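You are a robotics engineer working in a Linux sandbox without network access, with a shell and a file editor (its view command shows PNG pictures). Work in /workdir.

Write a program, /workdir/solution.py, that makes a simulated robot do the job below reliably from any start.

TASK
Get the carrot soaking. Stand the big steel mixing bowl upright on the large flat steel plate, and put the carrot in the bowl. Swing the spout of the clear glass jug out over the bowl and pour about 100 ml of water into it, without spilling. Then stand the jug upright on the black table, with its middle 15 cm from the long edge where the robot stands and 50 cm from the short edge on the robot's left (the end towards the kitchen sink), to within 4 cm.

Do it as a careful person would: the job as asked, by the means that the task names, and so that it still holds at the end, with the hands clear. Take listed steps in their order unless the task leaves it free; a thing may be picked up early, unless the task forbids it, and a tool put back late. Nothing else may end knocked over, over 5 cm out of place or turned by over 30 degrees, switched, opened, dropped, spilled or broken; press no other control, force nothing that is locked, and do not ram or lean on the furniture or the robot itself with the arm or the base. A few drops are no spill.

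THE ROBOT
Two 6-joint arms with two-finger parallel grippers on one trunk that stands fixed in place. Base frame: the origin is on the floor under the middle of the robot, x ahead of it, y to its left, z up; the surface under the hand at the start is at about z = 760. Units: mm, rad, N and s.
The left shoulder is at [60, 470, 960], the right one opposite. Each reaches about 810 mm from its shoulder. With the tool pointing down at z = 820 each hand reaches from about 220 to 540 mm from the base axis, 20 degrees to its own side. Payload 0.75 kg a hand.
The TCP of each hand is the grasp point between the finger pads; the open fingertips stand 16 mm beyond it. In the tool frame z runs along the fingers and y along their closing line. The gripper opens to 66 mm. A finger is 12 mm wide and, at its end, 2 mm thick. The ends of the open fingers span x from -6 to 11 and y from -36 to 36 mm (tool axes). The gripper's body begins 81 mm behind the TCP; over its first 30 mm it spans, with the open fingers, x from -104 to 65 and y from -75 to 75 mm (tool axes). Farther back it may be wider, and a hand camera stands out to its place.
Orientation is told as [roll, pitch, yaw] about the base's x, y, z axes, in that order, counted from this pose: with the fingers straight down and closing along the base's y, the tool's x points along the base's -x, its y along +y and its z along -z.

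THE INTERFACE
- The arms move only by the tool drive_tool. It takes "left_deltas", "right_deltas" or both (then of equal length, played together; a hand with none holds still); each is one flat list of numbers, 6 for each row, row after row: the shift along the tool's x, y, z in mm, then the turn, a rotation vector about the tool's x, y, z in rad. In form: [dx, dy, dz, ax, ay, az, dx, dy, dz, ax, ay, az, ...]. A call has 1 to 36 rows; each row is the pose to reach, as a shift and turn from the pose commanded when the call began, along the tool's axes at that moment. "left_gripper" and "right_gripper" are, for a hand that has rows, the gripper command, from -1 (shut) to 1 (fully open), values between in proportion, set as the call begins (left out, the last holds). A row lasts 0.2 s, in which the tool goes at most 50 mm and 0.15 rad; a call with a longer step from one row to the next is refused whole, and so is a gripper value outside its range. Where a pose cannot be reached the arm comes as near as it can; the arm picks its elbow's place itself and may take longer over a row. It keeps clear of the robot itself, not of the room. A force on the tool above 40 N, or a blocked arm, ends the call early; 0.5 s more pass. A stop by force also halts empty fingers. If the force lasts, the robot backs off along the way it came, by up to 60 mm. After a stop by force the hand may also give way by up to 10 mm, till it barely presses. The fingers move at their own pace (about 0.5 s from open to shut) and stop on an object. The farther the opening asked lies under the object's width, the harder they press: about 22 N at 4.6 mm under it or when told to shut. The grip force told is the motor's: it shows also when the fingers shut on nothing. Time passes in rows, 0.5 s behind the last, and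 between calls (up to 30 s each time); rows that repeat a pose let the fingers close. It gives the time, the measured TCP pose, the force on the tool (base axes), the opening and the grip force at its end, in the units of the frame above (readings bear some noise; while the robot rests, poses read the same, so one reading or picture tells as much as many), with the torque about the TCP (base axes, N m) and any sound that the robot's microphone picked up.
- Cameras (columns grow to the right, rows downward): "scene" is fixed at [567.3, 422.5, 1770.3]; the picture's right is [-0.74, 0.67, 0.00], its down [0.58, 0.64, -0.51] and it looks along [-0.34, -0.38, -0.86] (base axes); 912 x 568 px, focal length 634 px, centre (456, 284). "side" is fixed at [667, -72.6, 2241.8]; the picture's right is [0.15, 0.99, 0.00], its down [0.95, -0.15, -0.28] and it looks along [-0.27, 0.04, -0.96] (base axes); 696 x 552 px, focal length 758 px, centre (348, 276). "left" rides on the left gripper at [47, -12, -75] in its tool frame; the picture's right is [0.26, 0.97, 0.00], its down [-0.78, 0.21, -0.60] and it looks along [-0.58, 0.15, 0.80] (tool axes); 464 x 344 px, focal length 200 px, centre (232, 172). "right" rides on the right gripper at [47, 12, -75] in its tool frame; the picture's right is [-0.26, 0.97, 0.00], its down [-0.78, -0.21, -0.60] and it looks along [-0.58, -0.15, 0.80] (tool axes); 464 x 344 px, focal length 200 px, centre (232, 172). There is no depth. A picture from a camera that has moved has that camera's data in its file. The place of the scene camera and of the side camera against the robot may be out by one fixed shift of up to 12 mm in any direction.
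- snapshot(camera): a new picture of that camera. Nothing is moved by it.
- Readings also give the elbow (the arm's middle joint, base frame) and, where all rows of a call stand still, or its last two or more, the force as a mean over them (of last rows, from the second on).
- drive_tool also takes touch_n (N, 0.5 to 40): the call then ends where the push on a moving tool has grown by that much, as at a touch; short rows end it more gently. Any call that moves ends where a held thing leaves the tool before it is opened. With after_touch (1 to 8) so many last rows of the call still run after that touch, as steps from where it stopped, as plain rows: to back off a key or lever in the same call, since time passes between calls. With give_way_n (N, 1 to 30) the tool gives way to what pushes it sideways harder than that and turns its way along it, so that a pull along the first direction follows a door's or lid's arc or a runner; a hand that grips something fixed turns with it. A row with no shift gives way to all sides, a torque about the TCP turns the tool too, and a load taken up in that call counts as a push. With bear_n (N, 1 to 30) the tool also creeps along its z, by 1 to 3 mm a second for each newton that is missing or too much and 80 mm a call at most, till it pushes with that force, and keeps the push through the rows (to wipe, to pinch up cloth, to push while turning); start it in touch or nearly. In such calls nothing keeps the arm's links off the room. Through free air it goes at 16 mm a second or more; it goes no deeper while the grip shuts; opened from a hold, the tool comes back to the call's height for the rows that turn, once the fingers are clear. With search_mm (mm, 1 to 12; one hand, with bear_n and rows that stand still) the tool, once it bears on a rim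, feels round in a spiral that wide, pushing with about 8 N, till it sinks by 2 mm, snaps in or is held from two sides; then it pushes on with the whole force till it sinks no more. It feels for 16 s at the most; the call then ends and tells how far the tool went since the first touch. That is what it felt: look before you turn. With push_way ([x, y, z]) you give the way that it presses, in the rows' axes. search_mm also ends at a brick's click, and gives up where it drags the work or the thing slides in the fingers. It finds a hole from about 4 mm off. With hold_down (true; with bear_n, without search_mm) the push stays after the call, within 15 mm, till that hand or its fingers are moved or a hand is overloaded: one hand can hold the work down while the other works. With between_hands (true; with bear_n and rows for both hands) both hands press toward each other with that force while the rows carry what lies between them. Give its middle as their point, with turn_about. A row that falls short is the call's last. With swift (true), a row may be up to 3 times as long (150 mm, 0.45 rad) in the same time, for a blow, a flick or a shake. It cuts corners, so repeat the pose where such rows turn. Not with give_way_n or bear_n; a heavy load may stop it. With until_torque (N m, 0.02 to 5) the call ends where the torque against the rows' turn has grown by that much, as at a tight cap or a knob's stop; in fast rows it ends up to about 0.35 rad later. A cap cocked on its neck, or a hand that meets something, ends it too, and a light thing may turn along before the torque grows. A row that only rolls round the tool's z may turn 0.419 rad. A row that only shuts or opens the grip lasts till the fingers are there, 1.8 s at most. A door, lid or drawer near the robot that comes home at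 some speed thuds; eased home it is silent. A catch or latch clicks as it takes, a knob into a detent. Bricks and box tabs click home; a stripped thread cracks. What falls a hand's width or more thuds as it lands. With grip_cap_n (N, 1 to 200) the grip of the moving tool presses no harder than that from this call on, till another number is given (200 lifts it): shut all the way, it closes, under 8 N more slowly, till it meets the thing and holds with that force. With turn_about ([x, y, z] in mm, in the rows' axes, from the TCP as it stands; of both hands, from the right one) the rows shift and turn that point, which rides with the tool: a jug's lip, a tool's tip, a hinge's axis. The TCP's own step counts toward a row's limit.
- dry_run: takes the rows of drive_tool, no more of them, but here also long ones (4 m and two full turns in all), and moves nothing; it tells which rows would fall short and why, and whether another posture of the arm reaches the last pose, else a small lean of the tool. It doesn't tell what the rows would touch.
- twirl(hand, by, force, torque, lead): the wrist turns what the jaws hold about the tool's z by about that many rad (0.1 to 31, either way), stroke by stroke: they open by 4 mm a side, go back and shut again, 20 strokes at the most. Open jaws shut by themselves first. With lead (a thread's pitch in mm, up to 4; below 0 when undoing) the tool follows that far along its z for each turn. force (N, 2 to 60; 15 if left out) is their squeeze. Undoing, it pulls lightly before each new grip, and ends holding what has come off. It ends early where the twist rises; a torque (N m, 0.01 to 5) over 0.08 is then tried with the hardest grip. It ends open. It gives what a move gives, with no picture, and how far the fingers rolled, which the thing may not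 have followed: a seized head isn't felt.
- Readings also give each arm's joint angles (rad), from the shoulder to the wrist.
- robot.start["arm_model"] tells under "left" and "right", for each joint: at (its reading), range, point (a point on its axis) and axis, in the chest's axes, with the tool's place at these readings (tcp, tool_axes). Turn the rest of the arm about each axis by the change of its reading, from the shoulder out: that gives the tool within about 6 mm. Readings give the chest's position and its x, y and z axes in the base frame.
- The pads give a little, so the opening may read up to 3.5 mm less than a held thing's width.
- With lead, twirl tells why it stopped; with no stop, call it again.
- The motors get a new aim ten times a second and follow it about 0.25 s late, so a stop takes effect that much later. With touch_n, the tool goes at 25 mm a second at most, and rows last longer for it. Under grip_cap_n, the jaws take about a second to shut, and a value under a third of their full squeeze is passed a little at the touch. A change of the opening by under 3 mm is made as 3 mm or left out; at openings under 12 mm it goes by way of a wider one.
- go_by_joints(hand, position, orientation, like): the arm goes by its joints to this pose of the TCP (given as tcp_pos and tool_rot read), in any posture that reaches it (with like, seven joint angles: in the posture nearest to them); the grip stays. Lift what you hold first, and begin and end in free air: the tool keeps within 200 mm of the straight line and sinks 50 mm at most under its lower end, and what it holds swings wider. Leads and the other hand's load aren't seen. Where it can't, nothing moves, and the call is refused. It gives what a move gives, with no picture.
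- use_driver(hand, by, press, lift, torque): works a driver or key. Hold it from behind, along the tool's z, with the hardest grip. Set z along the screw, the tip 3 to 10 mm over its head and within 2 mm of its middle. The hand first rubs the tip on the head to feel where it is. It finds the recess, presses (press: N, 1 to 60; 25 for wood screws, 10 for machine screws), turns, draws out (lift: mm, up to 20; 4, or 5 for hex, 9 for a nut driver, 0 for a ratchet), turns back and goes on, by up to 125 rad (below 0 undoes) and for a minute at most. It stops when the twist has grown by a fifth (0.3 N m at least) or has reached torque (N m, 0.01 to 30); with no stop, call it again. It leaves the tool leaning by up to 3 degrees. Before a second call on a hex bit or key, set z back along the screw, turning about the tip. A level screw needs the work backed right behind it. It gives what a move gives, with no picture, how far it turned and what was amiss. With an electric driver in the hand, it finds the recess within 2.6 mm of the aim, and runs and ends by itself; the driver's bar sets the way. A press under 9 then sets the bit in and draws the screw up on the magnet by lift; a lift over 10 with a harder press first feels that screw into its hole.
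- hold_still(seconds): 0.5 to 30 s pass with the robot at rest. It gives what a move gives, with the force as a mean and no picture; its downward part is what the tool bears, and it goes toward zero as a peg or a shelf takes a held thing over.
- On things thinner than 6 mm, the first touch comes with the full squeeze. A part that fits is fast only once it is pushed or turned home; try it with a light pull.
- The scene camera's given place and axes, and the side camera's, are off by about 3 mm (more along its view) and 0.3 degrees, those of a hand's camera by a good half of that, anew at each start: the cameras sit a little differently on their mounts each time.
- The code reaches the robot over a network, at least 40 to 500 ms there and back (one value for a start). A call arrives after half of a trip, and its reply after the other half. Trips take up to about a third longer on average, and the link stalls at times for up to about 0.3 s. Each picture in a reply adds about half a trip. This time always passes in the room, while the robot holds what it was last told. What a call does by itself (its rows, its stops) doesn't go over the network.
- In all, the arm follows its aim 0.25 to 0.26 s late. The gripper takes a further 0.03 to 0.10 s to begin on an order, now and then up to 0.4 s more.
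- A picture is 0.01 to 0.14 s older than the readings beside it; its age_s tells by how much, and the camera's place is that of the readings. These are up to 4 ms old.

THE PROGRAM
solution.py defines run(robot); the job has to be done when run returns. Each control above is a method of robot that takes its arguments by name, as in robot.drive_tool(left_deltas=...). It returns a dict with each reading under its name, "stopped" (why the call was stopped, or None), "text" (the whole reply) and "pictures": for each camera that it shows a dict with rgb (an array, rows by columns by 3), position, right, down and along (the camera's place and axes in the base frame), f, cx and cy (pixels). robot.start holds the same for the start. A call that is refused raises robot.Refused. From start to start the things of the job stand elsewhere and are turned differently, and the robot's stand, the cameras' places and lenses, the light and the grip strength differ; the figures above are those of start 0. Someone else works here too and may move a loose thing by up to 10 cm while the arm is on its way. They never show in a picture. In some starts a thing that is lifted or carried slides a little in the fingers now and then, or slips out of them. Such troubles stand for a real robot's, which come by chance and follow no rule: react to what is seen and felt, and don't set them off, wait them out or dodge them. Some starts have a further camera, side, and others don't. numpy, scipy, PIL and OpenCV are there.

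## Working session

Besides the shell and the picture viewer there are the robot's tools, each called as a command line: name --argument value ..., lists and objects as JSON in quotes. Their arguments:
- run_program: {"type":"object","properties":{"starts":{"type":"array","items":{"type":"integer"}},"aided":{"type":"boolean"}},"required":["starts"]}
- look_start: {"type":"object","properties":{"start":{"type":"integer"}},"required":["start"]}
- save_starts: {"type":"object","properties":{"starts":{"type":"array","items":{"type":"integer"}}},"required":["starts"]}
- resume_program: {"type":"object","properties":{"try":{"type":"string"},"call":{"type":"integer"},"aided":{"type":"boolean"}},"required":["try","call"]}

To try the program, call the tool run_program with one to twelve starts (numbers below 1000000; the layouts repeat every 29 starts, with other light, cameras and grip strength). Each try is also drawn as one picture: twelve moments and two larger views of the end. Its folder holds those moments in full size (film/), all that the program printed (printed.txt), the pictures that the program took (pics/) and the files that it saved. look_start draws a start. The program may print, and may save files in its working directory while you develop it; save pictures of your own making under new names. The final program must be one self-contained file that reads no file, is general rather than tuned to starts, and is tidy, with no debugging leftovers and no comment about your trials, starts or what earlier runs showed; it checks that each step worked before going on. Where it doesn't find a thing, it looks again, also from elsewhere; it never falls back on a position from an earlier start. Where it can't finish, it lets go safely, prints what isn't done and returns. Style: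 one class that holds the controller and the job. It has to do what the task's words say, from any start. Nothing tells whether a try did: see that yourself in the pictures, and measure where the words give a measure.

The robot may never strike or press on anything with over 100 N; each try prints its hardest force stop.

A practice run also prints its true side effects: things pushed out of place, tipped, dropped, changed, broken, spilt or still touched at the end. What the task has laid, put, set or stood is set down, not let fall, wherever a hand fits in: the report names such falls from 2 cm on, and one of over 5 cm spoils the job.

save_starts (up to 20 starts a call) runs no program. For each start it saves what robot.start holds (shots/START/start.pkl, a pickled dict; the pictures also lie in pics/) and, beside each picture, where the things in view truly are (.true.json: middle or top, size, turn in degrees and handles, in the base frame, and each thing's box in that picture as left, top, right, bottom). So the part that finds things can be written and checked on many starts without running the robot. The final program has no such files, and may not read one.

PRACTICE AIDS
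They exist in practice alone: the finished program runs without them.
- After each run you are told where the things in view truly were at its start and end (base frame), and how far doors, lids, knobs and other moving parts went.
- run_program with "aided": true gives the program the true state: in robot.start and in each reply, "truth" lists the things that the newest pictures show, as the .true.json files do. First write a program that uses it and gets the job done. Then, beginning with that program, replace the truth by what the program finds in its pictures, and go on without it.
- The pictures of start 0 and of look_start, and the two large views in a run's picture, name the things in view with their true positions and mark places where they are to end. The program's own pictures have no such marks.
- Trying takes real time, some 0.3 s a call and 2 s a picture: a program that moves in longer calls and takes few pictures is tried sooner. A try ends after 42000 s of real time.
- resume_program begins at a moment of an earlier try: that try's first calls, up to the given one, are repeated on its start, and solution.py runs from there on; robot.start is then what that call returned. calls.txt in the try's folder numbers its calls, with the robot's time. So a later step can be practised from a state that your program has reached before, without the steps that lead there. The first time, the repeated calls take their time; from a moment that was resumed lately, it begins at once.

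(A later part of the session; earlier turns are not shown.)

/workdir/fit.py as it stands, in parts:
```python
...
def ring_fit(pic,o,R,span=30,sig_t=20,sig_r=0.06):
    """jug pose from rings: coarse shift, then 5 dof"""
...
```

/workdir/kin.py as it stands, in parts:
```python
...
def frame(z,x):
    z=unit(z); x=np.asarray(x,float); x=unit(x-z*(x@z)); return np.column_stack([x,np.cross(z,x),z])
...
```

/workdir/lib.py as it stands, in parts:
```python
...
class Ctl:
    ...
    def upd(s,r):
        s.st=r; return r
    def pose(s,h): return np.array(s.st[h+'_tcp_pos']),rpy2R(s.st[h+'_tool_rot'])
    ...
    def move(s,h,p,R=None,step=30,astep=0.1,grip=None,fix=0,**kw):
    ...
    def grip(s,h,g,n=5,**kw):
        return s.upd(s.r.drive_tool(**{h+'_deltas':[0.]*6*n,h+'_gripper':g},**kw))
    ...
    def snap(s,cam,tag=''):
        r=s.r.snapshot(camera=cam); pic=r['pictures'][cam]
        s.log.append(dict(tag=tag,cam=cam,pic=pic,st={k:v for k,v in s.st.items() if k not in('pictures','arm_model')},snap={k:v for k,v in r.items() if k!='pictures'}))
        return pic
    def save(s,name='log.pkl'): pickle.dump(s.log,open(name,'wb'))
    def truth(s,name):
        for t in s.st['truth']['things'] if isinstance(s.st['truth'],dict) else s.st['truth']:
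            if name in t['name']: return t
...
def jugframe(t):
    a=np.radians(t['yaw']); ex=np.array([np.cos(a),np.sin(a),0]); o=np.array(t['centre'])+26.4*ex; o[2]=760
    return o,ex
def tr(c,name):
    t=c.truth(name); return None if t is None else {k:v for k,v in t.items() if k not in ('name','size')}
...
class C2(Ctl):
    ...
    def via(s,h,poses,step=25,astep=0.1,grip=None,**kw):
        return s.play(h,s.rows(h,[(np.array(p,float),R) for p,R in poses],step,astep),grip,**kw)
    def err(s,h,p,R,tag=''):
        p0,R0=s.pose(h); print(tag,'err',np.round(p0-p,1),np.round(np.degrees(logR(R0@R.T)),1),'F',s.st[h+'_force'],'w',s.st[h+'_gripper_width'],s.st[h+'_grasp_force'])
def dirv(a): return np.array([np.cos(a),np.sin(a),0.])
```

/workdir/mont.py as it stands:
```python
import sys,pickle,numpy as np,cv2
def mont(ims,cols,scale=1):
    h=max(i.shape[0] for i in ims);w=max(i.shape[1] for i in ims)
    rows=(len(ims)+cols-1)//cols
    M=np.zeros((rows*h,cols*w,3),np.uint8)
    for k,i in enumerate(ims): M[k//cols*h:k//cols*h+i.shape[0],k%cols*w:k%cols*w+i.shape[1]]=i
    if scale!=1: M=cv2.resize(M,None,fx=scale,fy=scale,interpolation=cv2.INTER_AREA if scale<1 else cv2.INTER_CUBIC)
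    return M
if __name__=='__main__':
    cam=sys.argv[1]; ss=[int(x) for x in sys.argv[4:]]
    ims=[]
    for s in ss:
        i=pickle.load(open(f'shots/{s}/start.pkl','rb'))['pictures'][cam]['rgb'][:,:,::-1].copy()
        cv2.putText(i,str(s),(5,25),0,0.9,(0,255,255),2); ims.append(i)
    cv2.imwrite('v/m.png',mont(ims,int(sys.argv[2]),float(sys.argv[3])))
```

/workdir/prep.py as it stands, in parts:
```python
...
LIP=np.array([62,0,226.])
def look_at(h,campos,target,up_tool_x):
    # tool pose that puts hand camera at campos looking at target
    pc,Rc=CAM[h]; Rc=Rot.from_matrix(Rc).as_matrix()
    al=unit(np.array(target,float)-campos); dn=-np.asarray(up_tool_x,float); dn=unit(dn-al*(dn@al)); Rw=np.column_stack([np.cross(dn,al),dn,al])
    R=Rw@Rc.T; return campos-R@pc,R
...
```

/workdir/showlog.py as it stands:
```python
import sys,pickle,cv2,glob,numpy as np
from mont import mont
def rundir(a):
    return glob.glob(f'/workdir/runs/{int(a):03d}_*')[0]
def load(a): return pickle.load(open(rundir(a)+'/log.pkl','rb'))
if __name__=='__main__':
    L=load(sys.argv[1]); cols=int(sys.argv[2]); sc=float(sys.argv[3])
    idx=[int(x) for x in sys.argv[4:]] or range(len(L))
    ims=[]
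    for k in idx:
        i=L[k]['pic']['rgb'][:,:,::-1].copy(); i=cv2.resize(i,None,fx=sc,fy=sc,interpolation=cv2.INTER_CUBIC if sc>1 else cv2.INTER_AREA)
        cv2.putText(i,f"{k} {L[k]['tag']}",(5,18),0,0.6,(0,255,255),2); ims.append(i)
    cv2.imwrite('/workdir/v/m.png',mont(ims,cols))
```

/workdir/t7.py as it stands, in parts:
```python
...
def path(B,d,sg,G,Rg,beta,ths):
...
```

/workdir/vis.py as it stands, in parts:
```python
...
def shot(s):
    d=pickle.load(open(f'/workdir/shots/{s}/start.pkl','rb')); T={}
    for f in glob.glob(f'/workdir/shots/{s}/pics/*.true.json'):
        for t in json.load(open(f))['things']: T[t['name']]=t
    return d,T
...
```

```bash
cd /workdir && cat > pour.py <<'E'
from prep import *
def graspJ(sg,flip,gam=26,zg=182,lean=5):
    g=np.radians(gam); u=np.array([-np.cos(g),sg*np.sin(g),0]); t=np.array([-np.sin(g),-sg*np.cos(g),0])
    l=np.radians(lean); z=-Z*np.cos(l)-u*np.sin(l)
    return 44.5*u+zg*Z,frame(z,-t*flip)
_prof=np.array([(50,0),(58,30),(62,70),(56,115),(50,140),(45,168),(50,220)])
_a=np.arange(24)*np.pi/12; _zz=np.arange(0,221,10.); _rr=np.interp(_zz,_prof[:,1],_prof[:,0])
HULL=np.array([(r*np.cos(x),r*np.sin(x),z) for r,z in zip(_rr,_zz) for x in _a]+[LIP]+[(0,0,0),(25,0,0),(-25,0,0)])
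def tiltR(d,th,beta): return rv(np.cross(Z,d)*th)@np.column_stack([d,np.cross(Z,d),Z])@Rz(beta)
def lift(o,RJ,B,clear):
    W=o+HULL@RJ.T; rad=np.hypot(*(W-B)[:,:2].T)
    need=np.maximum(889+clear-np.maximum(rad-150,0)*1.5,810)-W[:,2]
    return o+Z*need.max()
def jugpose(B,d,th,beta,G,Rg,W0,off=-25,clear=25):
    t0=np.radians(62); RJ=tiltR(d,th,beta); wj=G-200*Rg[:,2]
    if th>=t0: return lift(B+d*off-RJ@LIP,RJ,B,clear),RJ
    o1,R1=jugpose(B,d,t0,beta,G,Rg,W0,off,clear); W1=o1+R1@wj; k=th/t0
    W=W0+(W1-W0)*k
    return lift(W-RJ@wj,RJ,B,clear+15*(1-k)),RJ
def jgrasp(c,sg=1,flip=1,h='left',**kw):
    o,ex=jugframe(c.truth('jug')); RJ=np.column_stack([ex,np.cross(Z,ex),Z])
    G,Rg=graspJ(sg,flip,**kw); R=RJ@Rg
    look=o+Z*300+R[:,0]*30
    c.move(h,look,R,grip=1); pic=c.snap(h,'look'); o2,R2,sc=ring_fit(pic,o,RJ); d=o2+R2@[0,0,192]-o-[0,0,192]; print('corr',d,sc)
    Gw=o+d*0.7+RJ@G
    c.move(h,Gw-R[:,2]*70,R,grip=0.0); c.snap(h,'pre'); c.move(h,Gw,R,step=10); c.err(h,Gw,R); c.snap(h,'at'); print(tr(c,'jug'))
    c.grip(h,-1,n=6); c.err(h,Gw,R);c.snap(h,'shut'); print(tr(c,'jug'))
    return G,Rg,Gw,R
if __name__=='__main__':
  d0,T=shot(0); A=Arm(d0,'left')
  for B in [(370,70),(355,1),(420,70),(331,180),(400,-40)]:
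    B=np.array([*B,764.])
    for az in (70,80,90,):
      for sg,flip in((1,1),(-1,-1)):
            G,Rg=graspJ(sg,flip); beta=sg*np.radians(18)
            P=[jugpose(B,dirv(np.radians(az)),th,beta,G,Rg,np.array([350,B[1]+200,0.])) for th in np.radians(np.arange(0,96,5))]
            P=[(o+R@G,R@Rg) for o,R in P]
            q,e=A.ik(*P[0],[0.8,0.3,1,0,1.8,0.5]); Q=[];E=[];W=[]
            for p,R in P:
                q,e=A.ik(p,R,q); Q.append(q);E.append(e);W.append(np.linalg.norm(p-200*R[:,2]-A.pt[1]))
            Q=np.array(Q)
            print(B[:2],az,sg,flip,'err %.0f'%max(E),'W %.0f-%.0f'%(min(W),max(W)),np.round(Q[0],2),np.round(Q[17],2),'min q4 %.2f'%Q[:,4].min(),np.round(P[17][0]),np.round(P[17][1][:,0],2))
E
python3 pour.py
cat > solution.py <<'E'
import sys,os; sys.path.insert(0,'/workdir')
from pour import *
def run(robot):
    c=C2(robot); h='left'; c.snap('scene'); c.upd(robot.hold_still(seconds=0.5))
    B=np.array(c.truth('mixing bowl')['centre']); B[2]=764
    G,Rg,Gw,R=jgrasp(c); beta=np.radians(18); d=dirv(np.radians(85)); W0=np.array([350,B[1]+200,0.])
    def rel(tag):
        p,Rr=c.pose(h); t=c.truth('jug'); print(tag,np.round(Rr.T@(t['centre']-p)),'tilt',t['tilt'],'w',c.st[h+'_gripper_width'],[l for l in c.st['text'].split('\n') if not l.startswith(('left','right','chest','time'))])
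    def P(t):
        o,RJ=jugpose(B,d,np.radians(t),beta,G,Rg,W0); return o+RJ@G,RJ@Rg
    rel('shut'); c.move(h,Gw+Z*140,R,step=10); rel('up'); c.snap(h,'up')
    c.via(h,[P(t) for t in range(0,31,5)],step=15,astep=0.06); rel(30)
    c.via(h,[P(t) for t in range(35,66,5)],step=15,astep=0.06); rel(65)
    u=dirv(np.radians(-165)); p,Rr=look_at('right',B+u*200+Z*250,B+u*(-60),u); print(p,Rr[:,2])
    c.move('right',p+u*0+[0,-200,60],Rr,grip=1); c.move('right',p,Rr); c.snap('right','65');c.snap('scene','65');c.snap('left','65')
    for t in range(70,100,2):
        c.via(h,[P(t)],astep=0.01); rel(t); c.snap('right',str(t)); c.upd(robot.hold_still(seconds=3)); rel(t); c.snap('right',str(t)+'b')
        if t%4==0: c.snap('scene',str(t));c.snap('left',str(t))
    c.save()
E
python3 - <<'E'
import sys; sys.path.insert(0,'/workdir')
from pour import *
d0,T=shot(0); A=Arm(d0,'right')
B=np.array([374,72,764.])
for az in (-165,-150,-135):
  u=dirv(np.radians(az)); p,Rr=look_at('right',B+u*200+Z*250,B+u*(-60),u)
  q,e=A.ik(p,Rr,[0.8,0.04,1.28,0,1.8,0.8]); print(np.round(p),np.round(Rr,2).T.tolist(),np.round(q,2),e,np.linalg.norm(p-200*Rr[:,2]-A.pt[1]))
E
```

```text
[370.  70.] 70 1 1 err 0 W 443-544 [ 0.6  -0.02  1.7  -0.09  1.47  0.12] [ 0.68  0.51  1.54  1.57  1.19 -0.59] min q4 1.08 [ 356.   -8. 1021.] [-0.93  0.35 -0.14]
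[370.  70.] 70 -1 -1 err 0 W 437-535 [ 0.6  -0.01  1.73 -0.08  1.46  0.4 ] [ 0.7   0.45  1.64  1.58  1.2  -0.35] min q4 1.08 [3.310e+02 1.000e+00 1.021e+03] [-0.93  0.33  0.14]
[370.  70.] 80 1 1 err 0 W 438-540 [ 0.6  -0.02  1.72 -0.08  1.46  0.3 ] [ 0.7   0.45  1.64  1.69  1.02 -0.65] min q4 0.91 [ 369.   -9. 1021.] [-0.97  0.18 -0.14]
[370.  70.] 80 -1 -1 err 0 W 420-532 [ 0.6  -0.01  1.73 -0.07  1.47  0.58] [ 0.72  0.4   1.73  1.71  1.03 -0.41] min q4 0.90 [ 344.   -4. 1021.] [-0.98  0.16  0.14]
[370.  70.] 90 1 1 err 0 W 417-536 [ 0.6  -0.01  1.73 -0.08  1.47  0.47] [ 0.72  0.4   1.73  1.84  0.86 -0.73] min q4 0.73 [ 383.   -8. 1021.] [-0.99  0.01 -0.14]
[370.  70.] 90 -1 -1 err 0 W 401-530 [ 0.6  -0.01  1.74 -0.06  1.48  0.75] [ 0.75  0.36  1.8   1.87  0.86 -0.49] min q4 0.71 [ 357.   -8. 1021.] [-0.99 -0.01  0.14]
[355.   1.] 70 1 1 err 0 W 477-580 [ 0.75  0.13  1.53 -0.08  1.51  0.26] [ 0.81  0.62  1.34  1.58  1.07 -0.5 ] min q4 1.01 [ 341.  -77. 1021.] [-0.93  0.35 -0.14]
[355.   1.] 70 -1 -1 err 0 W 473-570 [ 0.75  0.13  1.55 -0.07  1.51  0.54] [ 0.83  0.56  1.45  1.61  1.08 -0.27] min q4 1.00 [ 316.  -68. 1021.] [-0.93  0.33  0.14]
[355.   1.] 80 1 1 err 0 W 472-575 [ 0.75  0.13  1.54 -0.08  1.51  0.44] [ 0.83  0.56  1.45  1.7   0.9  -0.57] min q4 0.83 [ 354.  -78. 1021.] [-0.97  0.18 -0.14]
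[355.   1.] 80 -1 -1 err 0 W 455-567 [ 0.75  0.13  1.55 -0.07  1.52  0.72] [ 0.85  0.51  1.54  1.73  0.9  -0.33] min q4 0.82 [ 329.  -73. 1021.] [-0.98  0.16  0.14]
[355.   1.] 90 1 1 err 0 W 453-571 [ 0.75  0.13  1.55 -0.07  1.51  0.61] [ 0.85  0.51  1.54  1.86  0.73 -0.67] min q4 0.64 [ 368.  -77. 1021.] [-0.99  0.01 -0.14]
[355.   1.] 90 -1 -1 err 0 W 439-564 [ 0.75  0.13  1.55 -0.05  1.53  0.89] [ 0.89  0.47  1.61  1.9   0.73 -0.43] min q4 0.62 [ 342.  -77. 1021.] [-0.99 -0.01  0.14]
[420.  70.] 70 1 1 err 0 W 440-568 [ 0.6  -0.02  1.71 -0.09  1.45  0.12] [ 0.62  0.63  1.32  1.51  1.25 -0.49] min q4 1.18 [ 406.   -8. 1021.] [-0.93  0.35 -0.14]
[420.  70.] 70 -1 -1 err 0 W 432-555 [ 0.6  -0.01  1.75 -0.08  1.43  0.41] [ 0.63  0.57  1.44  1.52  1.26 -0.26] min q4 1.17 [3.810e+02 1.000e+00 1.021e+03] [-0.93  0.33  0.14]
[420.  70.] 80 1 1 err 0 W 435-562 [ 0.6  -0.01  1.74 -0.08  1.44  0.3 ] [ 0.63  0.57  1.44  1.6   1.08 -0.54] min q4 1.00 [ 419.   -9. 1021.] [-0.97  0.18 -0.14]
[420.  70.] 80 -1 -1 err 0 W 429-550 [ 0.6  -0.01  1.77 -0.07  1.43  0.58] [ 0.65  0.51  1.54  1.62  1.08 -0.31] min q4 0.99 [ 394.   -4. 1021.] [-0.98  0.16  0.14]
[420.  70.] 90 1 1 err 0 W 430-556 [ 0.6  -0.01  1.76 -0.08  1.43  0.48] [ 0.65  0.51  1.54  1.73  0.91 -0.61] min q4 0.82 [ 433.   -8. 1021.] [-0.99  0.01 -0.14]
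[420.  70.] 90 -1 -1 err 0 W 427-546 [ 0.6  -0.    1.78 -0.06  1.43  0.75] [ 0.68  0.46  1.62  1.76  0.91 -0.38] min q4 0.80 [ 407.   -8. 1021.] [-0.99 -0.01  0.14]
[331. 180.] 70 1 1 err 0 W 372-486 [ 0.3  -0.17  1.89 -0.09  1.4  -0.18] [ 0.51  0.25  1.97  1.54  1.33 -0.77] min q4 1.13 [ 317.  102. 1021.] [-0.93  0.35 -0.14]
[331. 180.] 70 -1 -1 err 0 W 351-481 [ 0.3  -0.17  1.91 -0.09  1.41  0.1 ] [ 0.52  0.19  2.06  1.53  1.34 -0.52] min q4 1.13 [ 292.  111. 1021.] [-0.93  0.33  0.14]
[331. 180.] 80 1 1 err 0 W 348-483 [ 0.3  -0.17  1.9  -0.09  1.41 -0.  ] [ 0.52  0.19  2.06  1.66  1.18 -0.81] min q4 0.97 [ 330.  101. 1021.] [-0.97  0.18 -0.14]
[331. 180.] 80 -1 -1 err 0 W 328-479 [ 0.3  -0.17  1.91 -0.09  1.43  0.28] [ 0.55  0.14  2.14  1.67  1.19 -0.55] min q4 0.96 [ 305.  106. 1021.] [-0.98  0.16  0.14]
[331. 180.] 90 1 1 err 0 W 325-481 [ 0.3  -0.17  1.91 -0.09  1.42  0.17] [ 0.55  0.14  2.13  1.81  1.04 -0.86] min q4 0.80 [ 344.  102. 1021.] [-0.99  0.01 -0.14]
[331. 180.] 90 -1 -1 err 0 W 307-477 [ 0.3  -0.17  1.9  -0.08  1.45  0.45] [ 0.58  0.09  2.2   1.83  1.03 -0.6 ] min q4 0.79 [ 318.  102. 1021.] [-0.99 -0.01  0.14]
[400. -40.] 70 1 1 err 304 W 501-628 [ 0.82  0.22  1.39 -0.08  1.56  0.33] [0.8  1.22 0.03 1.09 1.6  1.12] min q4 1.29 [ 386. -118. 1021.] [-0.93  0.35 -0.14]
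[400. -40.] 70 -1 -1 err 348 W 495-615 [ 0.82  0.23  1.42 -0.07  1.54  0.61] [0.82 1.22 0.03 1.12 1.74 1.68] min q4 1.39 [ 361. -109. 1021.] [-0.93  0.33  0.14]
[400. -40.] 80 1 1 err 21 W 497-622 [ 0.82  0.23  1.41 -0.08  1.55  0.51] [ 0.82  0.77  1.06  1.56  0.9  -0.34] min q4 0.88 [ 399. -119. 1021.] [-0.97  0.18 -0.14]
[400. -40.] 80 -1 -1 err 14 W 493-610 [ 0.82  0.23  1.44 -0.06  1.54  0.79] [ 0.84  0.71  1.18  1.6   0.9  -0.13] min q4 0.87 [ 374. -114. 1021.] [-0.98  0.16  0.14]
[400. -40.] 90 1 1 err 10 W 494-616 [ 0.82  0.23  1.43 -0.07  1.54  0.68] [ 0.84  0.71  1.18  1.67  0.71 -0.43] min q4 0.68 [ 413. -118. 1021.] [-0.99  0.01 -0.14]
[400. -40.] 90 -1 -1 err 436 W 492-607 [ 0.82  0.23  1.44 -0.05  1.54  0.96] [0.87 1.22 0.03 0.84 2.08 2.04] min q4 1.40 [ 387. -118. 1021.] [-0.99 -0.01  0.14]
[239.  36. 948.] [[-0.85, -0.5, -0.16], [-0.5, 0.87, -0.04], [0.16, 0.04, -0.99]] [ 1.28  0.61  1.05 -0.14  1.4   0.78] 0.01959952242479878 551.5814163891101
[253.   2. 948.] [[-0.7, -0.7, -0.16], [-0.7, 0.71, -0.04], [0.14, 0.08, -0.99]] [ 1.23  0.48  1.28 -0.11  1.27  0.47] 0.004238536616962937 519.3582342245749
[275. -27. 948.] [[-0.49, -0.86, -0.16], [-0.86, 0.5, -0.04], [0.12, 0.11, -0.99]] [ 1.14  0.39  1.41 -0.06  1.19  0.12] 0.0019034438276795793 497.9591060338511
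```

```bash
cd /workdir && sed -i 's/u=dirv(np.radians(-165)); p,Rr=look_at(.right.,B+u\*200+Z\*250,B+u\*(-60),u)/u=dirv(np.radians(-145)); p,Rr=look_at("right",B+u*270+Z*270,B+u*(-10),u)/' solution.py && grep -n look_at solution.py
```

```text
14:    u=dirv(np.radians(-145)); p,Rr=look_at("right",B+u*270+Z*270,B+u*(-10),u); print(p,Rr[:,2])
```

resume_program --try "runs/008_start0" --call 38 --aided true

```text
start 0: the program crashed; ended at 109 s after 25 calls; force stops 1, the hardest at 40 N; side effects: jug tipped; jug is still touched; jug does not stay where it was left; picture: runs/011_start0/film.png
truly, at the start (base frame, mm): steel mixing bowl middle [360.0, -200.0, 822.0], turned 90.0 degrees; large steel plate middle [370.0, 70.0, 772.0], turned 90.0 degrees; carrot middle [352.0, -434.0, 776.0], turned 73.0 degrees; glass jug middle [386.0, 285.0, 873.0], turned -180.0 degrees; black glass table top [350.0, -100.0, 760.0], turned 90.0 degrees; small burner knob middle [510.0, 163.0, 843.0], turned to 0.0 degrees (shut 0.0, open 160.0); big burner knob middle [510.0, -197.0, 843.0], turned to 0.0 degrees (shut 0.0, open 160.0); banana leaf middle [659.0, -197.0, 950.0], its own corners [[721.0, -299.0, 954.0], [702.0, -86.0, 955.0], [598.0, -95.0, 959.0], [616.0, -308.0, 958.0]], 100% lying open; white plate middle [685.0, -197.0, 944.0], turned 90.0 degrees
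truly, at the end (base frame, mm): steel mixing bowl middle [375.0, 85.0, 826.0], turned 94.0 degrees; large steel plate middle [372.0, 86.0, 772.0], turned 90.0 degrees; carrot middle [390.0, 65.0, 795.0], turned 156.0 degrees; glass jug middle [381.0, -85.0, 959.0], turned 132.0 degrees; black glass table top [350.0, -100.0, 760.0], turned 90.0 degrees; big burner knob middle [510.0, -197.0, 843.0], turned to 0.0 degrees (shut 0.0, open 160.0); small burner knob middle [510.0, 163.0, 843.0], turned to 0.0 degrees (shut 0.0, open 160.0); banana leaf middle [659.0, -197.0, 950.0], its own corners [[721.0, -299.0, 954.0], [702.0, -86.0, 955.0], [598.0, -95.0, 959.0], [616.0, -308.0, 958.0]], 100% lying open; beetroot idli middle [714.0, -26.0, 910.0]; white plate middle [685.0, -197.0, 944.0], turned 90.0 degrees; beetroot idli middle [756.0, 34.0, 910.0]; idli stand middle [765.0, -17.0, 926.0], turned 90.0 degrees; beetroot idli middle [774.0, -68.0, 910.0]; steel spoon middle [734.0, -272.0, 953.0], turned 92.0 degrees
truly, parts that move: small burner knob turns from 0 (shut) to 160 (open) degrees: 0 at the start, 0 to 0 on the way, 0 at the end; big burner knob turns from 0 (shut) to 160 (open) degrees: 0 at the start, 0 to 0 on the way, 0 at the end
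corr [-0.23249713 -4.11019645  4.39316319] 0.7499875426292419
 err [-3.7 -1.5 -0.1] [-0.2 -0.1 -0.3] F [2.9, -1.1, 6.6] w 33.0 0.1
{'centre': [386.0, 285.0, 873.0], 'yaw': -180.0, 'tilt': 0, 'foot_top_z': [760.0, 986.0]}
 err [-3.1 -2.  -1.2] [-0.3  0.  -0.2] F [-1.7, 2.1, 4.1] w 4.4 21.8
{'centre': [377.0, 286.0, 874.0], 'yaw': -170.0, 'tilt': 3, 'foot_top_z': [755.0, 994.0]}
shut [-15.  22.  72.] tilt 3 w 4.4 []
up [-14.  22.  72.] tilt 5 w 4.4 []
30 [-8. 30. 72.] tilt 20 w 3.5 []
65 [-5. 30. 73.] tilt 55 w 3.5 []
[201.7980081  -48.16194274 967.85104155] [ 0.13411511  0.09100321 -0.98677837]
70 [-5. 28. 73.] tilt 61 w 3.5 []
70 [-5. 28. 73.] tilt 61 w 3.5 []
STOP stopped in row 4 (left hand): the force on the tool passed its limit at 40 N (the readings are from after the stop); the commanded pose is now the measured one
Traceback (most recent call last):
  File "solution.py", line 17, in run
    c.via(h,[P(t)],astep=0.01); rel(t); c.snap('right',str(t)); c.upd(robot.hold_still(seconds=3)); rel(t); c.snap('right',str(t)+'b')
    ~~~~~^^^^^^^^^^^^^^^^^^^^^
  File "/workdir/lib.py", line 92, in via
    return s.play(h,s.rows(h,[(np.array(p,float),R) for p,R in poses],step,astep),grip,**kw)
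           ~~~~~~^^^^^^^^^^^^^^^^^^^^^^^^^^^^^^^^^^^^^^^^^^^^^^^^^^^^^^^^^^^^^^^^^^^^^^^^^^^
  File "/workdir/lib.py", line 89, in play
    if r['stopped']: print('STOP',r['stopped']); s.slack[h]=np.zeros(6); s.save(); raise SystemError
                                                                                   ^^^^^^^^^^^^^^^^^
SystemError
```

View /workdir/runs/011_start0/film.png

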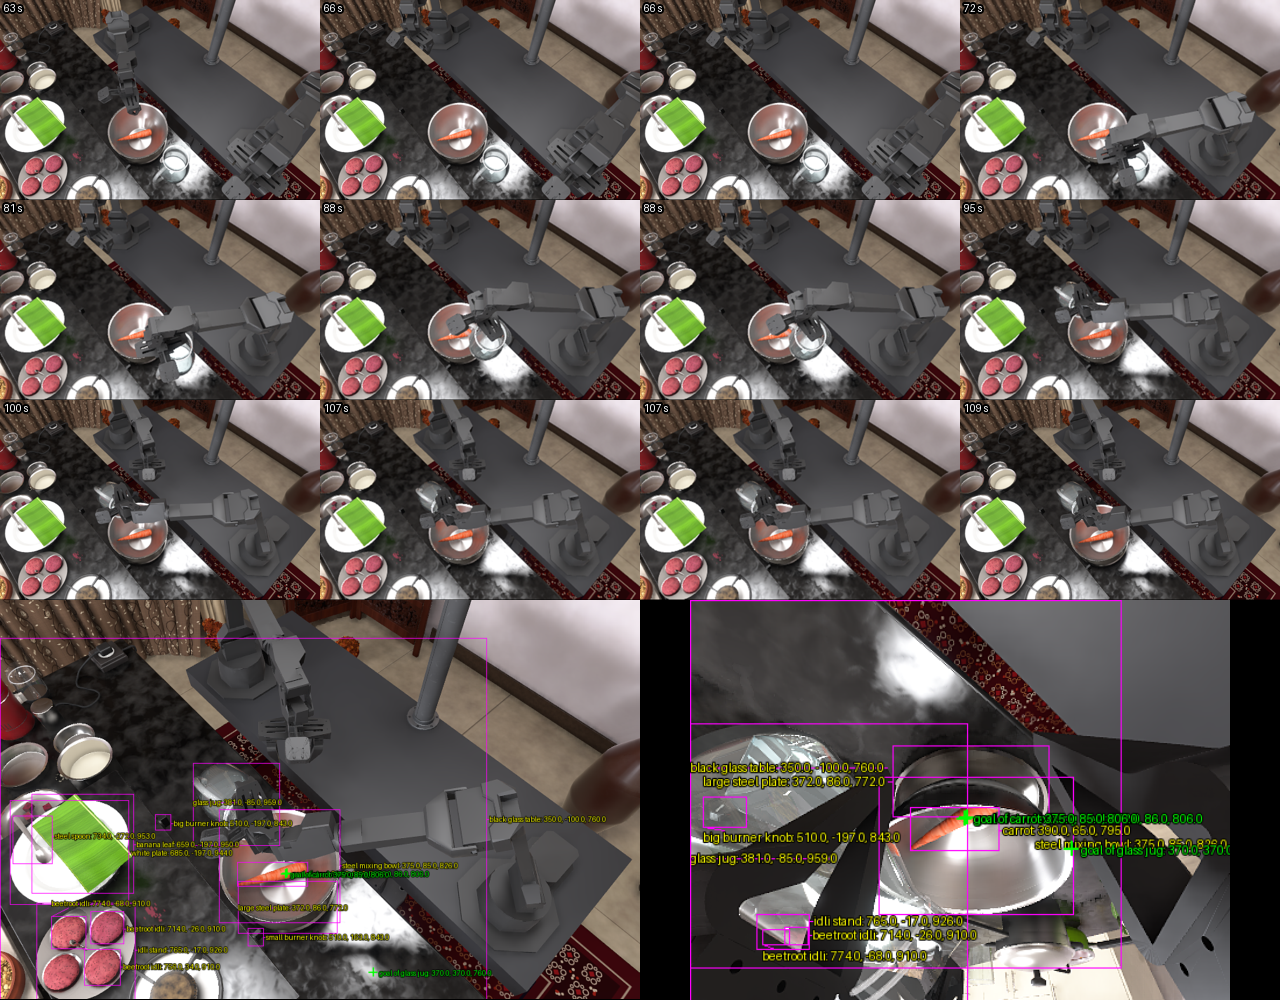

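```bash
cd /workdir && python3 showlog.py 11 3 1 && python3 -c "
from showlog import *
for l in load(11):
    s=l['st']; t={x['name']:x.get('centre') for x in s['truth']} if isinstance(s['truth'],list) else {x['name']:x.get('centre') for x in s['truth']['things']}
    print(l['tag'],l['cam'],s['left_force'],s['left_tcp_pos'],t.get('steel mixing bowl'),t.get('large steel plate'))
"
```

```text
 scene [1.1, 0.1, -0.8] [298.7, 473.1, 1151.2] [374.0, 72.0, 826.0] [371.0, 73.0, 772.0]
look left [-11.2, 9.0, -6.5] [348.4, 256.1, 1058.6] [374.0, 72.0, 826.0] [371.0, 73.0, 772.0]
pre left [-12.9, 8.1, -3.9] [405.3, 262.0, 1013.6] [374.0, 72.0, 826.0] [371.0, 73.0, 772.0]
at left [2.9, -1.1, 6.6] [395.7, 261.1, 945.0] [374.0, 72.0, 826.0] [371.0, 73.0, 772.0]
shut left [-1.7, 2.1, 4.1] [396.3, 260.6, 943.9] [374.0, 72.0, 826.0] [371.0, 73.0, 772.0]
up left [-15.0, 9.7, -20.9] [402.4, 264.5, 1076.7] [374.0, 72.0, 826.0] [371.0, 73.0, 772.0]
65 right [0.7, 0.0, -3.6] [381.5, -37.6, 1036.4] [374.0, 72.0, 826.0] [371.0, 73.0, 772.0]
65 scene [0.7, 0.0, -3.6] [381.5, -37.6, 1036.4] [374.0, 72.0, 826.0] [371.0, 73.0, 772.0]
65 left [0.7, 0.0, -3.6] [381.5, -37.6, 1036.4] [374.0, 72.0, 826.0] [371.0, 73.0, 772.0]
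70 right [16.3, -20.0, -16.5] [378.3, -34.1, 1017.4] [374.0, 78.0, 826.0] [371.0, 80.0, 772.0]
70b right [14.3, -15.6, -18.1] [378.7, -33.3, 1018.5] [374.0, 79.0, 826.0] [371.0, 80.0, 772.0]
```

View /workdir/v/m.png

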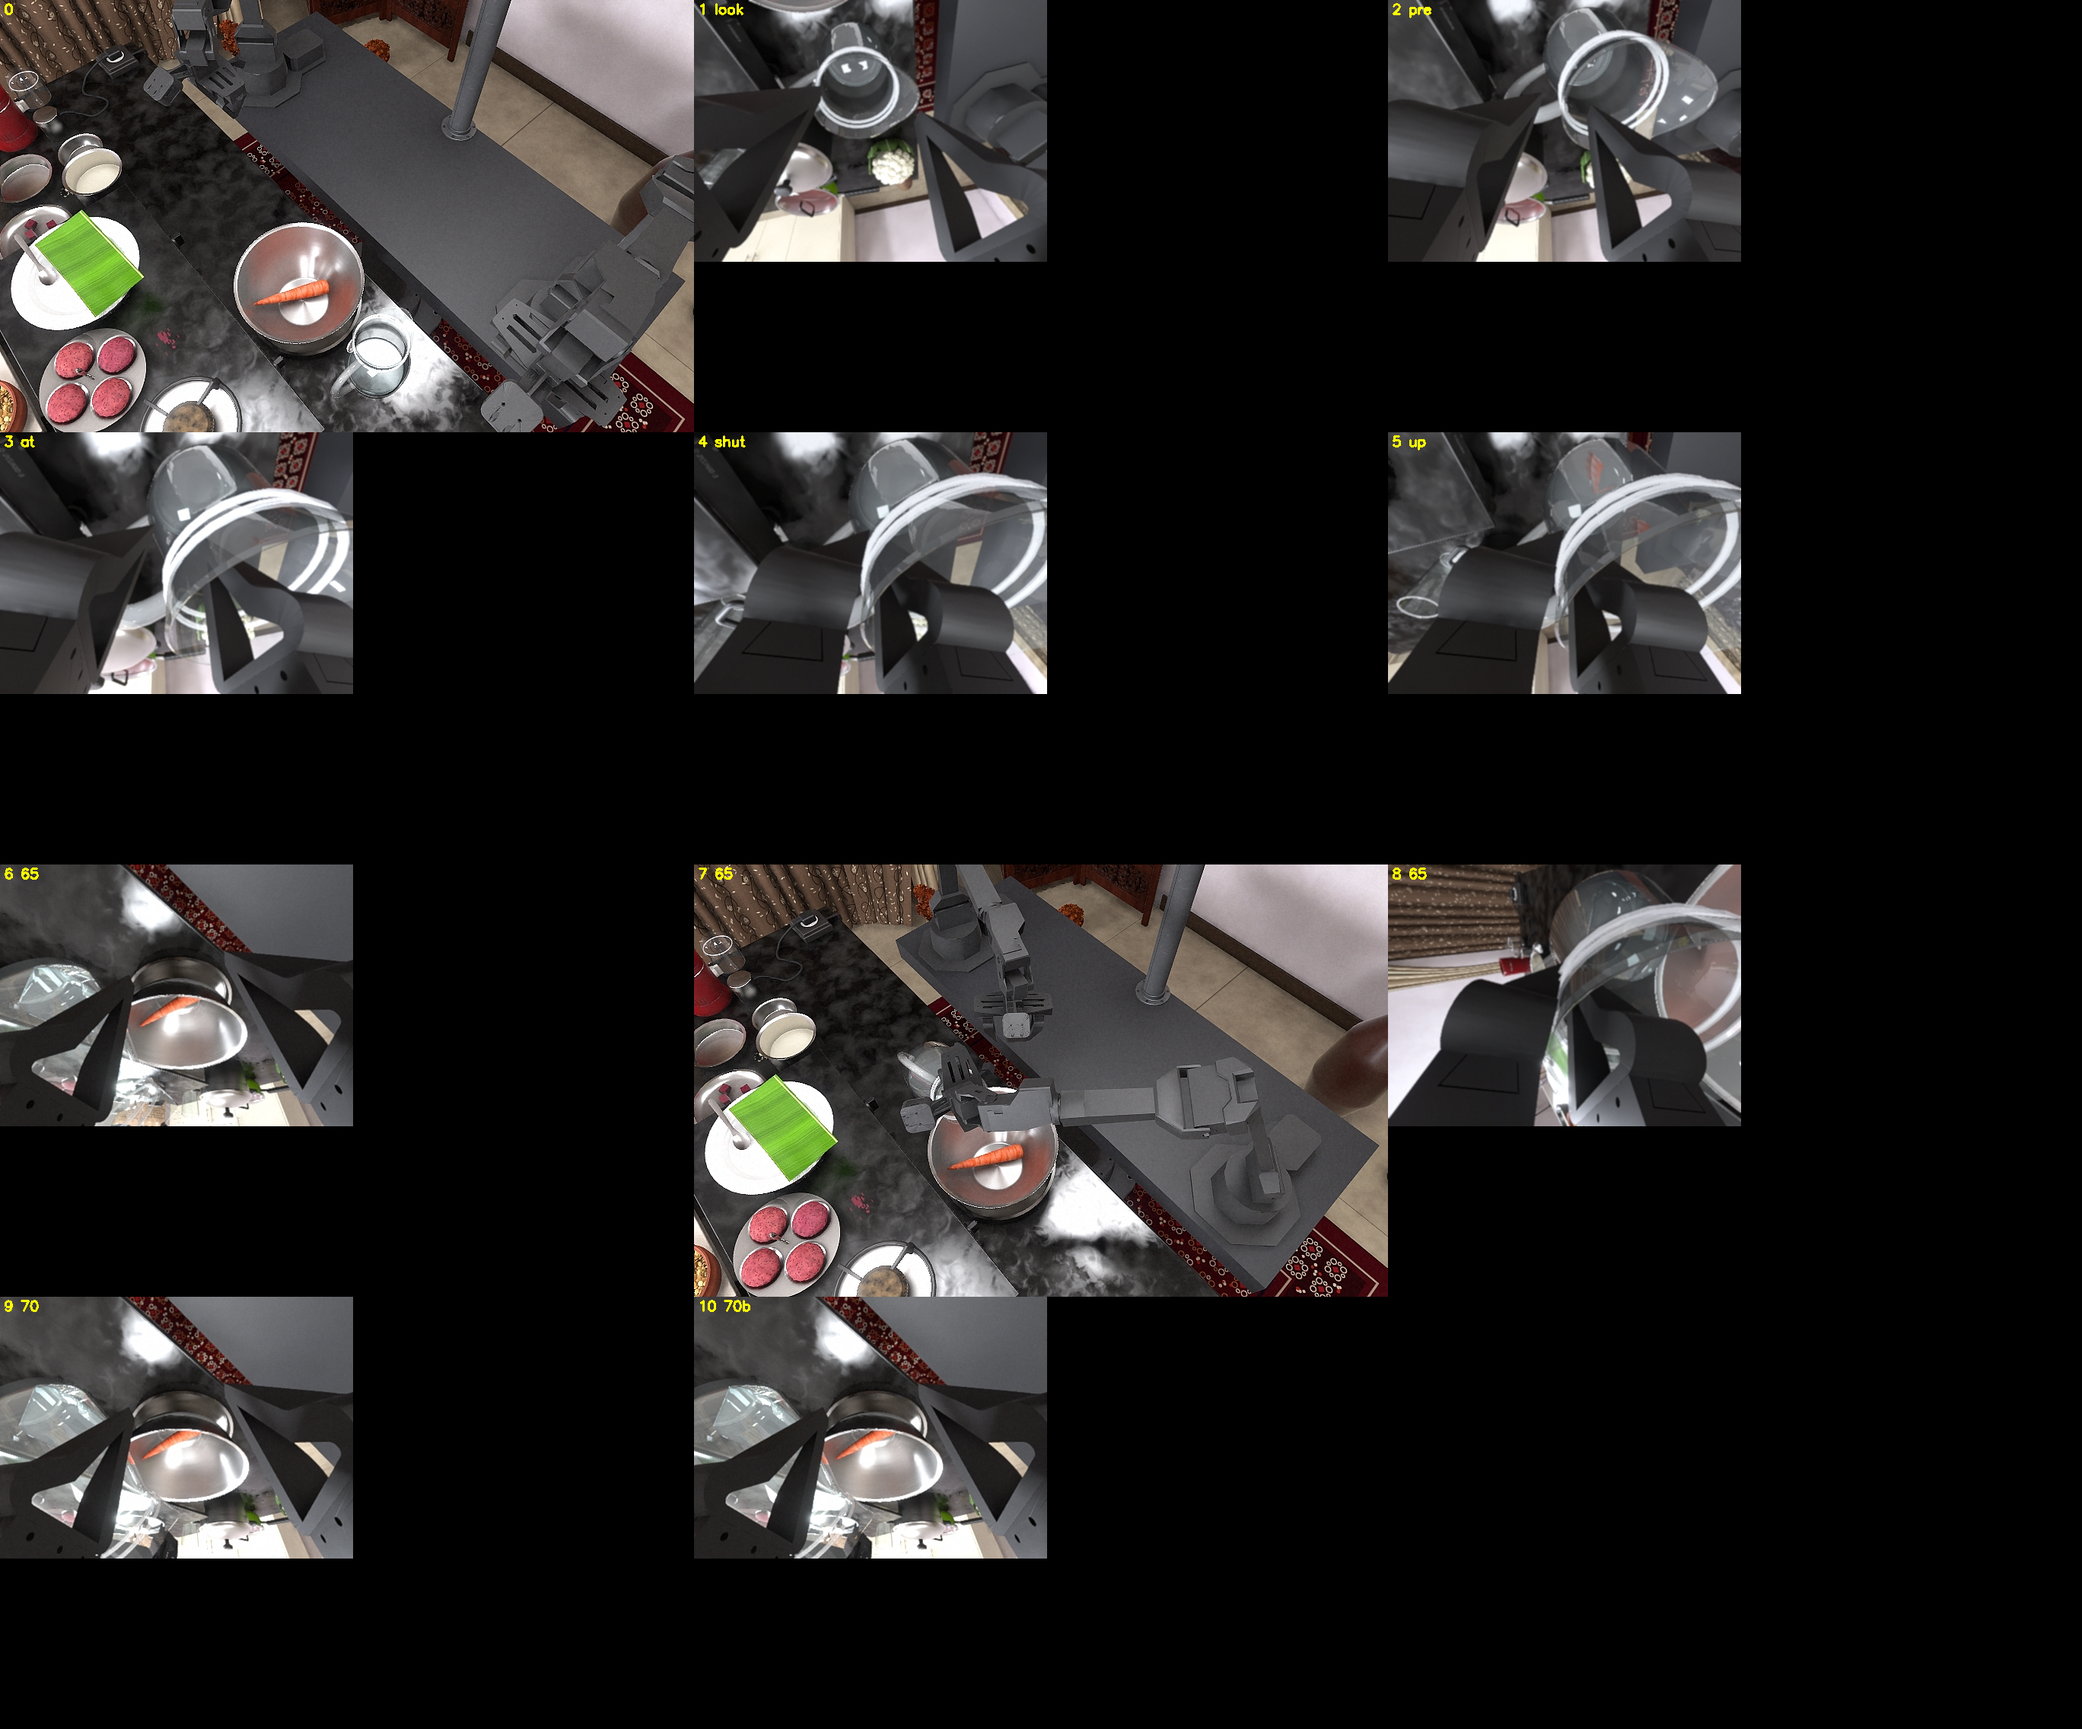

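```bash
cd /workdir && cat >> pour.py <<'E'
def aim(h,campos,target,top,off=0.33):
    # camera at campos, target seen `off` rad above the picture's middle; tool +x towards `top`
    pc,Rc=CAM[h]; Rc=Rot.from_matrix(Rc).as_matrix(); v=Rc@[0,-np.sin(off),np.cos(off)]
    R=frame(np.array(target,float)-campos,top)@frame(v,[1,0,0]).T
    return campos-R@pc,R
E
python3 - <<'E'
import sys; sys.path.insert(0,'/workdir')
from pour import *
d0,T=shot(0); A=Arm(d0,'right')
B=np.array([374,72,764.])
for az in (-165,-150,-135):
 for top in (1,-1):
  u=dirv(np.radians(az)); p,Rr=aim('right',B+u*175+Z*310,B,-u*top)
  for q5 in (-2,0,2):
    q,e=A.ik(p,Rr,[0.8,0.04,1.28,0,1.8,q5]); print(az,top,np.round(p),np.round(Rr,2).T.tolist(),np.round(q,2),round(e),round(np.linalg.norm(p-200*Rr[:,2]-A.pt[1])))
E
```

```text
-165 1 [225.  38. 988.] [[0.66, 0.18, 0.73], [0.2, -0.98, 0.06], [0.72, 0.11, -0.68]] [ 1.53  0.5   1.31 -0.85  1.27 -1.6 ] 0 514
-165 1 [225.  38. 988.] [[0.66, 0.18, 0.73], [0.2, -0.98, 0.06], [0.72, 0.11, -0.68]] [ 1.53  0.5   1.31 -0.85  1.27 -1.6 ] 0 514
-165 1 [225.  38. 988.] [[0.66, 0.18, 0.73], [0.2, -0.98, 0.06], [0.72, 0.11, -0.68]] [ 1.53  0.5   1.31 -0.85  1.27  3.05] 325 514
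-165 -1 [ 266.   37. 1010.] [[-0.94, -0.25, -0.21], [-0.27, 0.96, 0.08], [0.18, 0.13, -0.97]] [ 1.23  0.56  0.93 -0.13  1.46  0.96] 0 566
-165 -1 [ 266.   37. 1010.] [[-0.94, -0.25, -0.21], [-0.27, 0.96, 0.08], [0.18, 0.13, -0.97]] [ 1.23  0.56  0.93 -0.13  1.46  0.96] 0 566
-165 -1 [ 266.   37. 1010.] [[-0.94, -0.25, -0.21], [-0.27, 0.96, 0.08], [0.18, 0.13, -0.97]] [ 1.23  0.56  0.93 -0.13  1.46  0.96] 0 566
-150 1 [239.   1. 988.] [[0.59, 0.34, 0.73], [0.45, -0.89, 0.06], [0.67, 0.29, -0.68]] [ 1.46  0.26  1.68 -0.9   0.94 -1.71] 0 447
-150 1 [239.   1. 988.] [[0.59, 0.34, 0.73], [0.45, -0.89, 0.06], [0.67, 0.29, -0.68]] [ 1.46  0.26  1.68 -0.9   0.94 -1.71] 0 447
-150 1 [239.   1. 988.] [[0.59, 0.34, 0.73], [0.45, -0.89, 0.06], [0.67, 0.29, -0.68]] [ 1.46  0.26  1.68 -0.9   0.94  3.05] 303 447
-150 -1 [ 279.   10. 1010.] [[-0.85, -0.49, -0.21], [-0.51, 0.85, 0.08], [0.14, 0.17, -0.97]] [ 1.17  0.45  1.12 -0.06  1.36  0.64] 0 543
-150 -1 [ 279.   10. 1010.] [[-0.85, -0.49, -0.21], [-0.51, 0.85, 0.08], [0.14, 0.17, -0.97]] [ 1.17  0.45  1.12 -0.06  1.36  0.64] 0 543
-150 -1 [ 279.   10. 1010.] [[-0.85, -0.49, -0.21], [-0.51, 0.85, 0.08], [0.14, 0.17, -0.97]] [ 1.17  0.45  1.12 -0.06  1.36  0.64] 0 543
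-135 1 [262. -31. 988.] [[0.49, 0.49, 0.73], [0.66, -0.75, 0.06], [0.57, 0.46, -0.68]] [ 1.32  0.09  1.92 -0.87  0.61 -1.97] 0 395
-135 1 [262. -31. 988.] [[0.49, 0.49, 0.73], [0.66, -0.75, 0.06], [0.57, 0.46, -0.68]] [ 1.32  0.09  1.92 -0.87  0.61 -1.97] 0 395
-135 1 [262. -31. 988.] [[0.49, 0.49, 0.73], [0.66, -0.75, 0.06], [0.57, 0.46, -0.68]] [ 1.32  0.09  1.92 -0.87  0.61  3.05] 251 395
-135 -1 [ 298.  -12. 1010.] [[-0.69, -0.69, -0.21], [-0.72, 0.69, 0.08], [0.09, 0.21, -0.97]] [1.09 0.4  1.2  0.02 1.32 0.29] 0 531
-135 -1 [ 298.  -12. 1010.] [[-0.69, -0.69, -0.21], [-0.72, 0.69, 0.08], [0.09, 0.21, -0.97]] [1.09 0.4  1.2  0.02 1.32 0.29] 0 531
-135 -1 [ 298.  -12. 1010.] [[-0.69, -0.69, -0.21], [-0.72, 0.69, 0.08], [0.09, 0.21, -0.97]] [1.09 0.4  1.2  0.02 1.32 0.29] 0 531
```

```bash
cd /workdir && cat > solution.py <<'E'
import sys,os; sys.path.insert(0,'/workdir')
from pour import *
def run(robot):
    c=C2(robot); h='left'; c.upd(robot.hold_still(seconds=0.5))
    B=np.array(c.truth('mixing bowl')['centre']); B[2]=764
    G,Rg,Gw,R=jgrasp(c,gam=30); beta=np.radians(20); d=dirv(np.radians(90)); W0=np.array([350,B[1]+200,0.])
    Rg2=Rz(-beta)@Ry(np.radians(8))@Rz(beta)@Rg
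    def rel(tag):
        p,Rr=c.pose(h); t=c.truth('jug'); print(tag,np.round(Rr.T@(t['centre']-p)),'tilt',t['tilt'],'w',c.st[h+'_gripper_width'],[l for l in c.st['text'].split('\n') if not l.startswith(('left','right','chest','time'))])
    def P(t):
        o,RJ=jugpose(B,d,np.radians(t),beta,G,Rg2,W0,clear=35); return o+RJ@G,RJ@Rg2
    rel('shut'); c.move(h,Gw+Z*160,R,step=10); rel('up'); c.snap(h,'up')
    c.via(h,[P(t) for t in range(0,31,5)],step=15,astep=0.06); rel(30)
    c.via(h,[P(t) for t in range(35,66,5)],step=15,astep=0.06); rel(65)
    u=dirv(np.radians(-160)); p,Rr=aim('right',B+u*175+Z*310,B,-u)
    c.move('right',p+[0,-200,80],Rr,grip=1); c.move('right',p,Rr); c.snap('right','65');c.snap('scene','65');c.snap('left','65')
    for t in range(70,100,2):
        c.via(h,[P(t)],astep=0.01); rel(t); c.snap('right',str(t)); c.upd(robot.hold_still(seconds=3)); rel(t); c.snap('right',str(t)+'b')
        if t%4==0: c.snap('scene',str(t));c.snap('left',str(t))
    c.save()
E
```

```text
(no output)
```

resume_program --try "runs/008_start0" --call 38 --aided true

```text
start 0: the program ran to its end; ended at 196 s after 93 calls; force stops 0; side effects: jug tipped; jug is still touched; picture: runs/012_start0/film.png
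truly, at the start (base frame, mm): steel mixing bowl middle [360.0, -200.0, 822.0], turned 90.0 degrees; large steel plate middle [370.0, 70.0, 772.0], turned 90.0 degrees; carrot middle [352.0, -434.0, 776.0], turned 73.0 degrees; glass jug middle [386.0, 285.0, 873.0], turned -180.0 degrees; black glass table top [350.0, -100.0, 760.0], turned 90.0 degrees; small burner knob middle [510.0, 163.0, 843.0], turned to 0.0 degrees (shut 0.0, open 160.0); big burner knob middle [510.0, -197.0, 843.0], turned to 0.0 degrees (shut 0.0, open 160.0); banana leaf middle [659.0, -197.0, 950.0], its own corners [[721.0, -299.0, 954.0], [702.0, -86.0, 955.0], [598.0, -95.0, 959.0], [616.0, -308.0, 958.0]], 100% lying open; white plate middle [685.0, -197.0, 944.0], turned 90.0 degrees
truly, at the end (base frame, mm): steel mixing bowl middle [374.0, 72.0, 826.0], turned 93.0 degrees; large steel plate middle [371.0, 73.0, 772.0], turned 90.0 degrees; carrot middle [390.0, 52.0, 795.0], turned 156.0 degrees; glass jug middle [393.0, -62.0, 1025.0], turned -170.0 degrees; black glass table top [350.0, -100.0, 760.0], turned 90.0 degrees; small burner knob middle [510.0, 163.0, 843.0], turned to 0.0 degrees (shut 0.0, open 160.0); big burner knob middle [510.0, -197.0, 843.0], turned to 0.0 degrees (shut 0.0, open 160.0); beetroot idli middle [714.0, -26.0, 910.0]; banana leaf middle [659.0, -197.0, 950.0], its own corners [[721.0, -299.0, 954.0], [702.0, -86.0, 955.0], [598.0, -95.0, 959.0], [616.0, -308.0, 958.0]], 100% lying open; white plate middle [685.0, -197.0, 944.0], turned 90.0 degrees; beetroot idli middle [756.0, 34.0, 910.0]; idli stand middle [765.0, -17.0, 926.0], turned 90.0 degrees; beetroot idli middle [774.0, -68.0, 910.0]; beetroot idli middle [816.0, -8.0, 910.0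]
truly, parts that move: small burner knob turns from 0 (shut) to 160 (open) degrees: 0 at the start, 0 to 0 on the way, 0 at the end; big burner knob turns from 0 (shut) to 160 (open) degrees: 0 at the start, 0 to 0 on the way, 0 at the end
corr [-0.07881617 -4.19820047  4.82638333] 0.7376932501792908
 err [-2.7 -2.2  0.1] [-0.1  0.   0.1] F [2.5, -1.0, 6.3] w 33.0 0.0
{'centre': [386.0, 285.0, 873.0], 'yaw': -180.0, 'tilt': 0, 'foot_top_z': [760.0, 986.0]}
 err [-2.8 -3.2 -0.7] [-0.4  0.2  0.1] F [-1.7, 1.3, 4.7] w 4.4 22.1
{'centre': [381.0, 284.0, 874.0], 'yaw': -174.0, 'tilt': 2, 'foot_top_z': [757.0, 990.0]}
shut [-17.  20.  73.] tilt 2 w 4.4 []
up [-17.  20.  73.] tilt 3 w 4.2 []
30 [-12.  30.  73.] tilt 29 w 3.5 []
65 [-8. 28. 74.] tilt 64 w 3.5 []
IK short [ 251. -185. 1079.] 21.0
IK short [ 248. -184. 1078.] 57.3
IK short [ 246. -183. 1077.] 93.0
IK short [ 243. -182. 1075.] 127.6
IK short [ 241. -180. 1074.] 160.6
IK short [ 239. -179. 1073.] 191.8
IK short [ 236. -178. 1072.] 221.1
IK short [ 234. -177. 1070.] 248.6
IK short [ 231. -176. 1069.] 274.4
IK short [ 229. -174. 1068.] 298.6
IK short [ 228. -162. 1067.] 25.3
IK short [ 228. -149. 1061.] 49.1
IK short [ 228. -135. 1055.] 72.5
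IK short [ 228. -122. 1050.] 95.5
IK short [ 229. -108. 1044.] 118.0
IK short [ 229.  -95. 1039.] 140.1
IK short [ 229.  -82. 1033.] 161.7
IK short [ 229.  -68. 1027.] 183.0
IK short [ 229.  -55. 1022.] 203.8
IK short [ 229.  -41. 1016.] 224.1
IK short [ 229.  -28. 1010.] 244.1
IK short [ 229.  -15. 1005.] 263.7
IK short [229.  -1. 999.] 282.9
IK short [229.  12. 993.] 301.6
IK short [229.  26. 988.] 320.0
70 [ 1. 27. 77.] tilt 69 w 3.7 []
70 [ 1. 26. 77.] tilt 69 w 3.7 []
72 [ 1. 25. 77.] tilt 72 w 3.7 []
72 [ 1. 26. 77.] tilt 72 w 3.7 []
74 [ 1. 25. 78.] tilt 73 w 3.7 []
74 [ 1. 26. 77.] tilt 73 w 3.7 []
76 [ 1. 25. 77.] tilt 76 w 3.7 []
76 [ 1. 24. 78.] tilt 76 w 3.7 []
78 [ 1. 24. 77.] tilt 78 w 3.7 []
78 [ 0. 25. 77.] tilt 78 w 3.7 []
80 [ 1. 25. 78.] tilt 81 w 3.7 []
80 [ 0. 24. 77.] tilt 81 w 3.7 []
82 [ 0. 24. 77.] tilt 83 w 3.7 []
82 [ 0. 24. 77.] tilt 83 w 3.7 []
84 [ 1. 24. 77.] tilt 84 w 3.7 []
84 [ 0. 24. 77.] tilt 84 w 3.7 []
86 [ 0. 23. 78.] tilt 86 w 3.7 []
86 [ 0. 23. 77.] tilt 86 w 3.7 []
88 [ 0. 23. 77.] tilt 89 w 3.7 []
88 [ 0. 24. 77.] tilt 89 w 3.7 []
90 [-1. 23. 77.] tilt 90 w 3.7 []
90 [-0. 23. 77.] tilt 91 w 3.7 []
92 [-0. 23. 77.] tilt 92 w 3.7 []
92 [-0. 23. 77.] tilt 92 w 3.7 []
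94 [-0. 23. 77.] tilt 95 w 3.7 []
94 [-0. 23. 77.] tilt 95 w 3.7 []
96 [-0. 23. 77.] tilt 97 w 3.7 []
96 [ 0. 23. 77.] tilt 97 w 3.7 []
98 [-1. 23. 77.] tilt 98 w 3.7 []
98 [-1. 22. 77.] tilt 99 w 3.7 []
```

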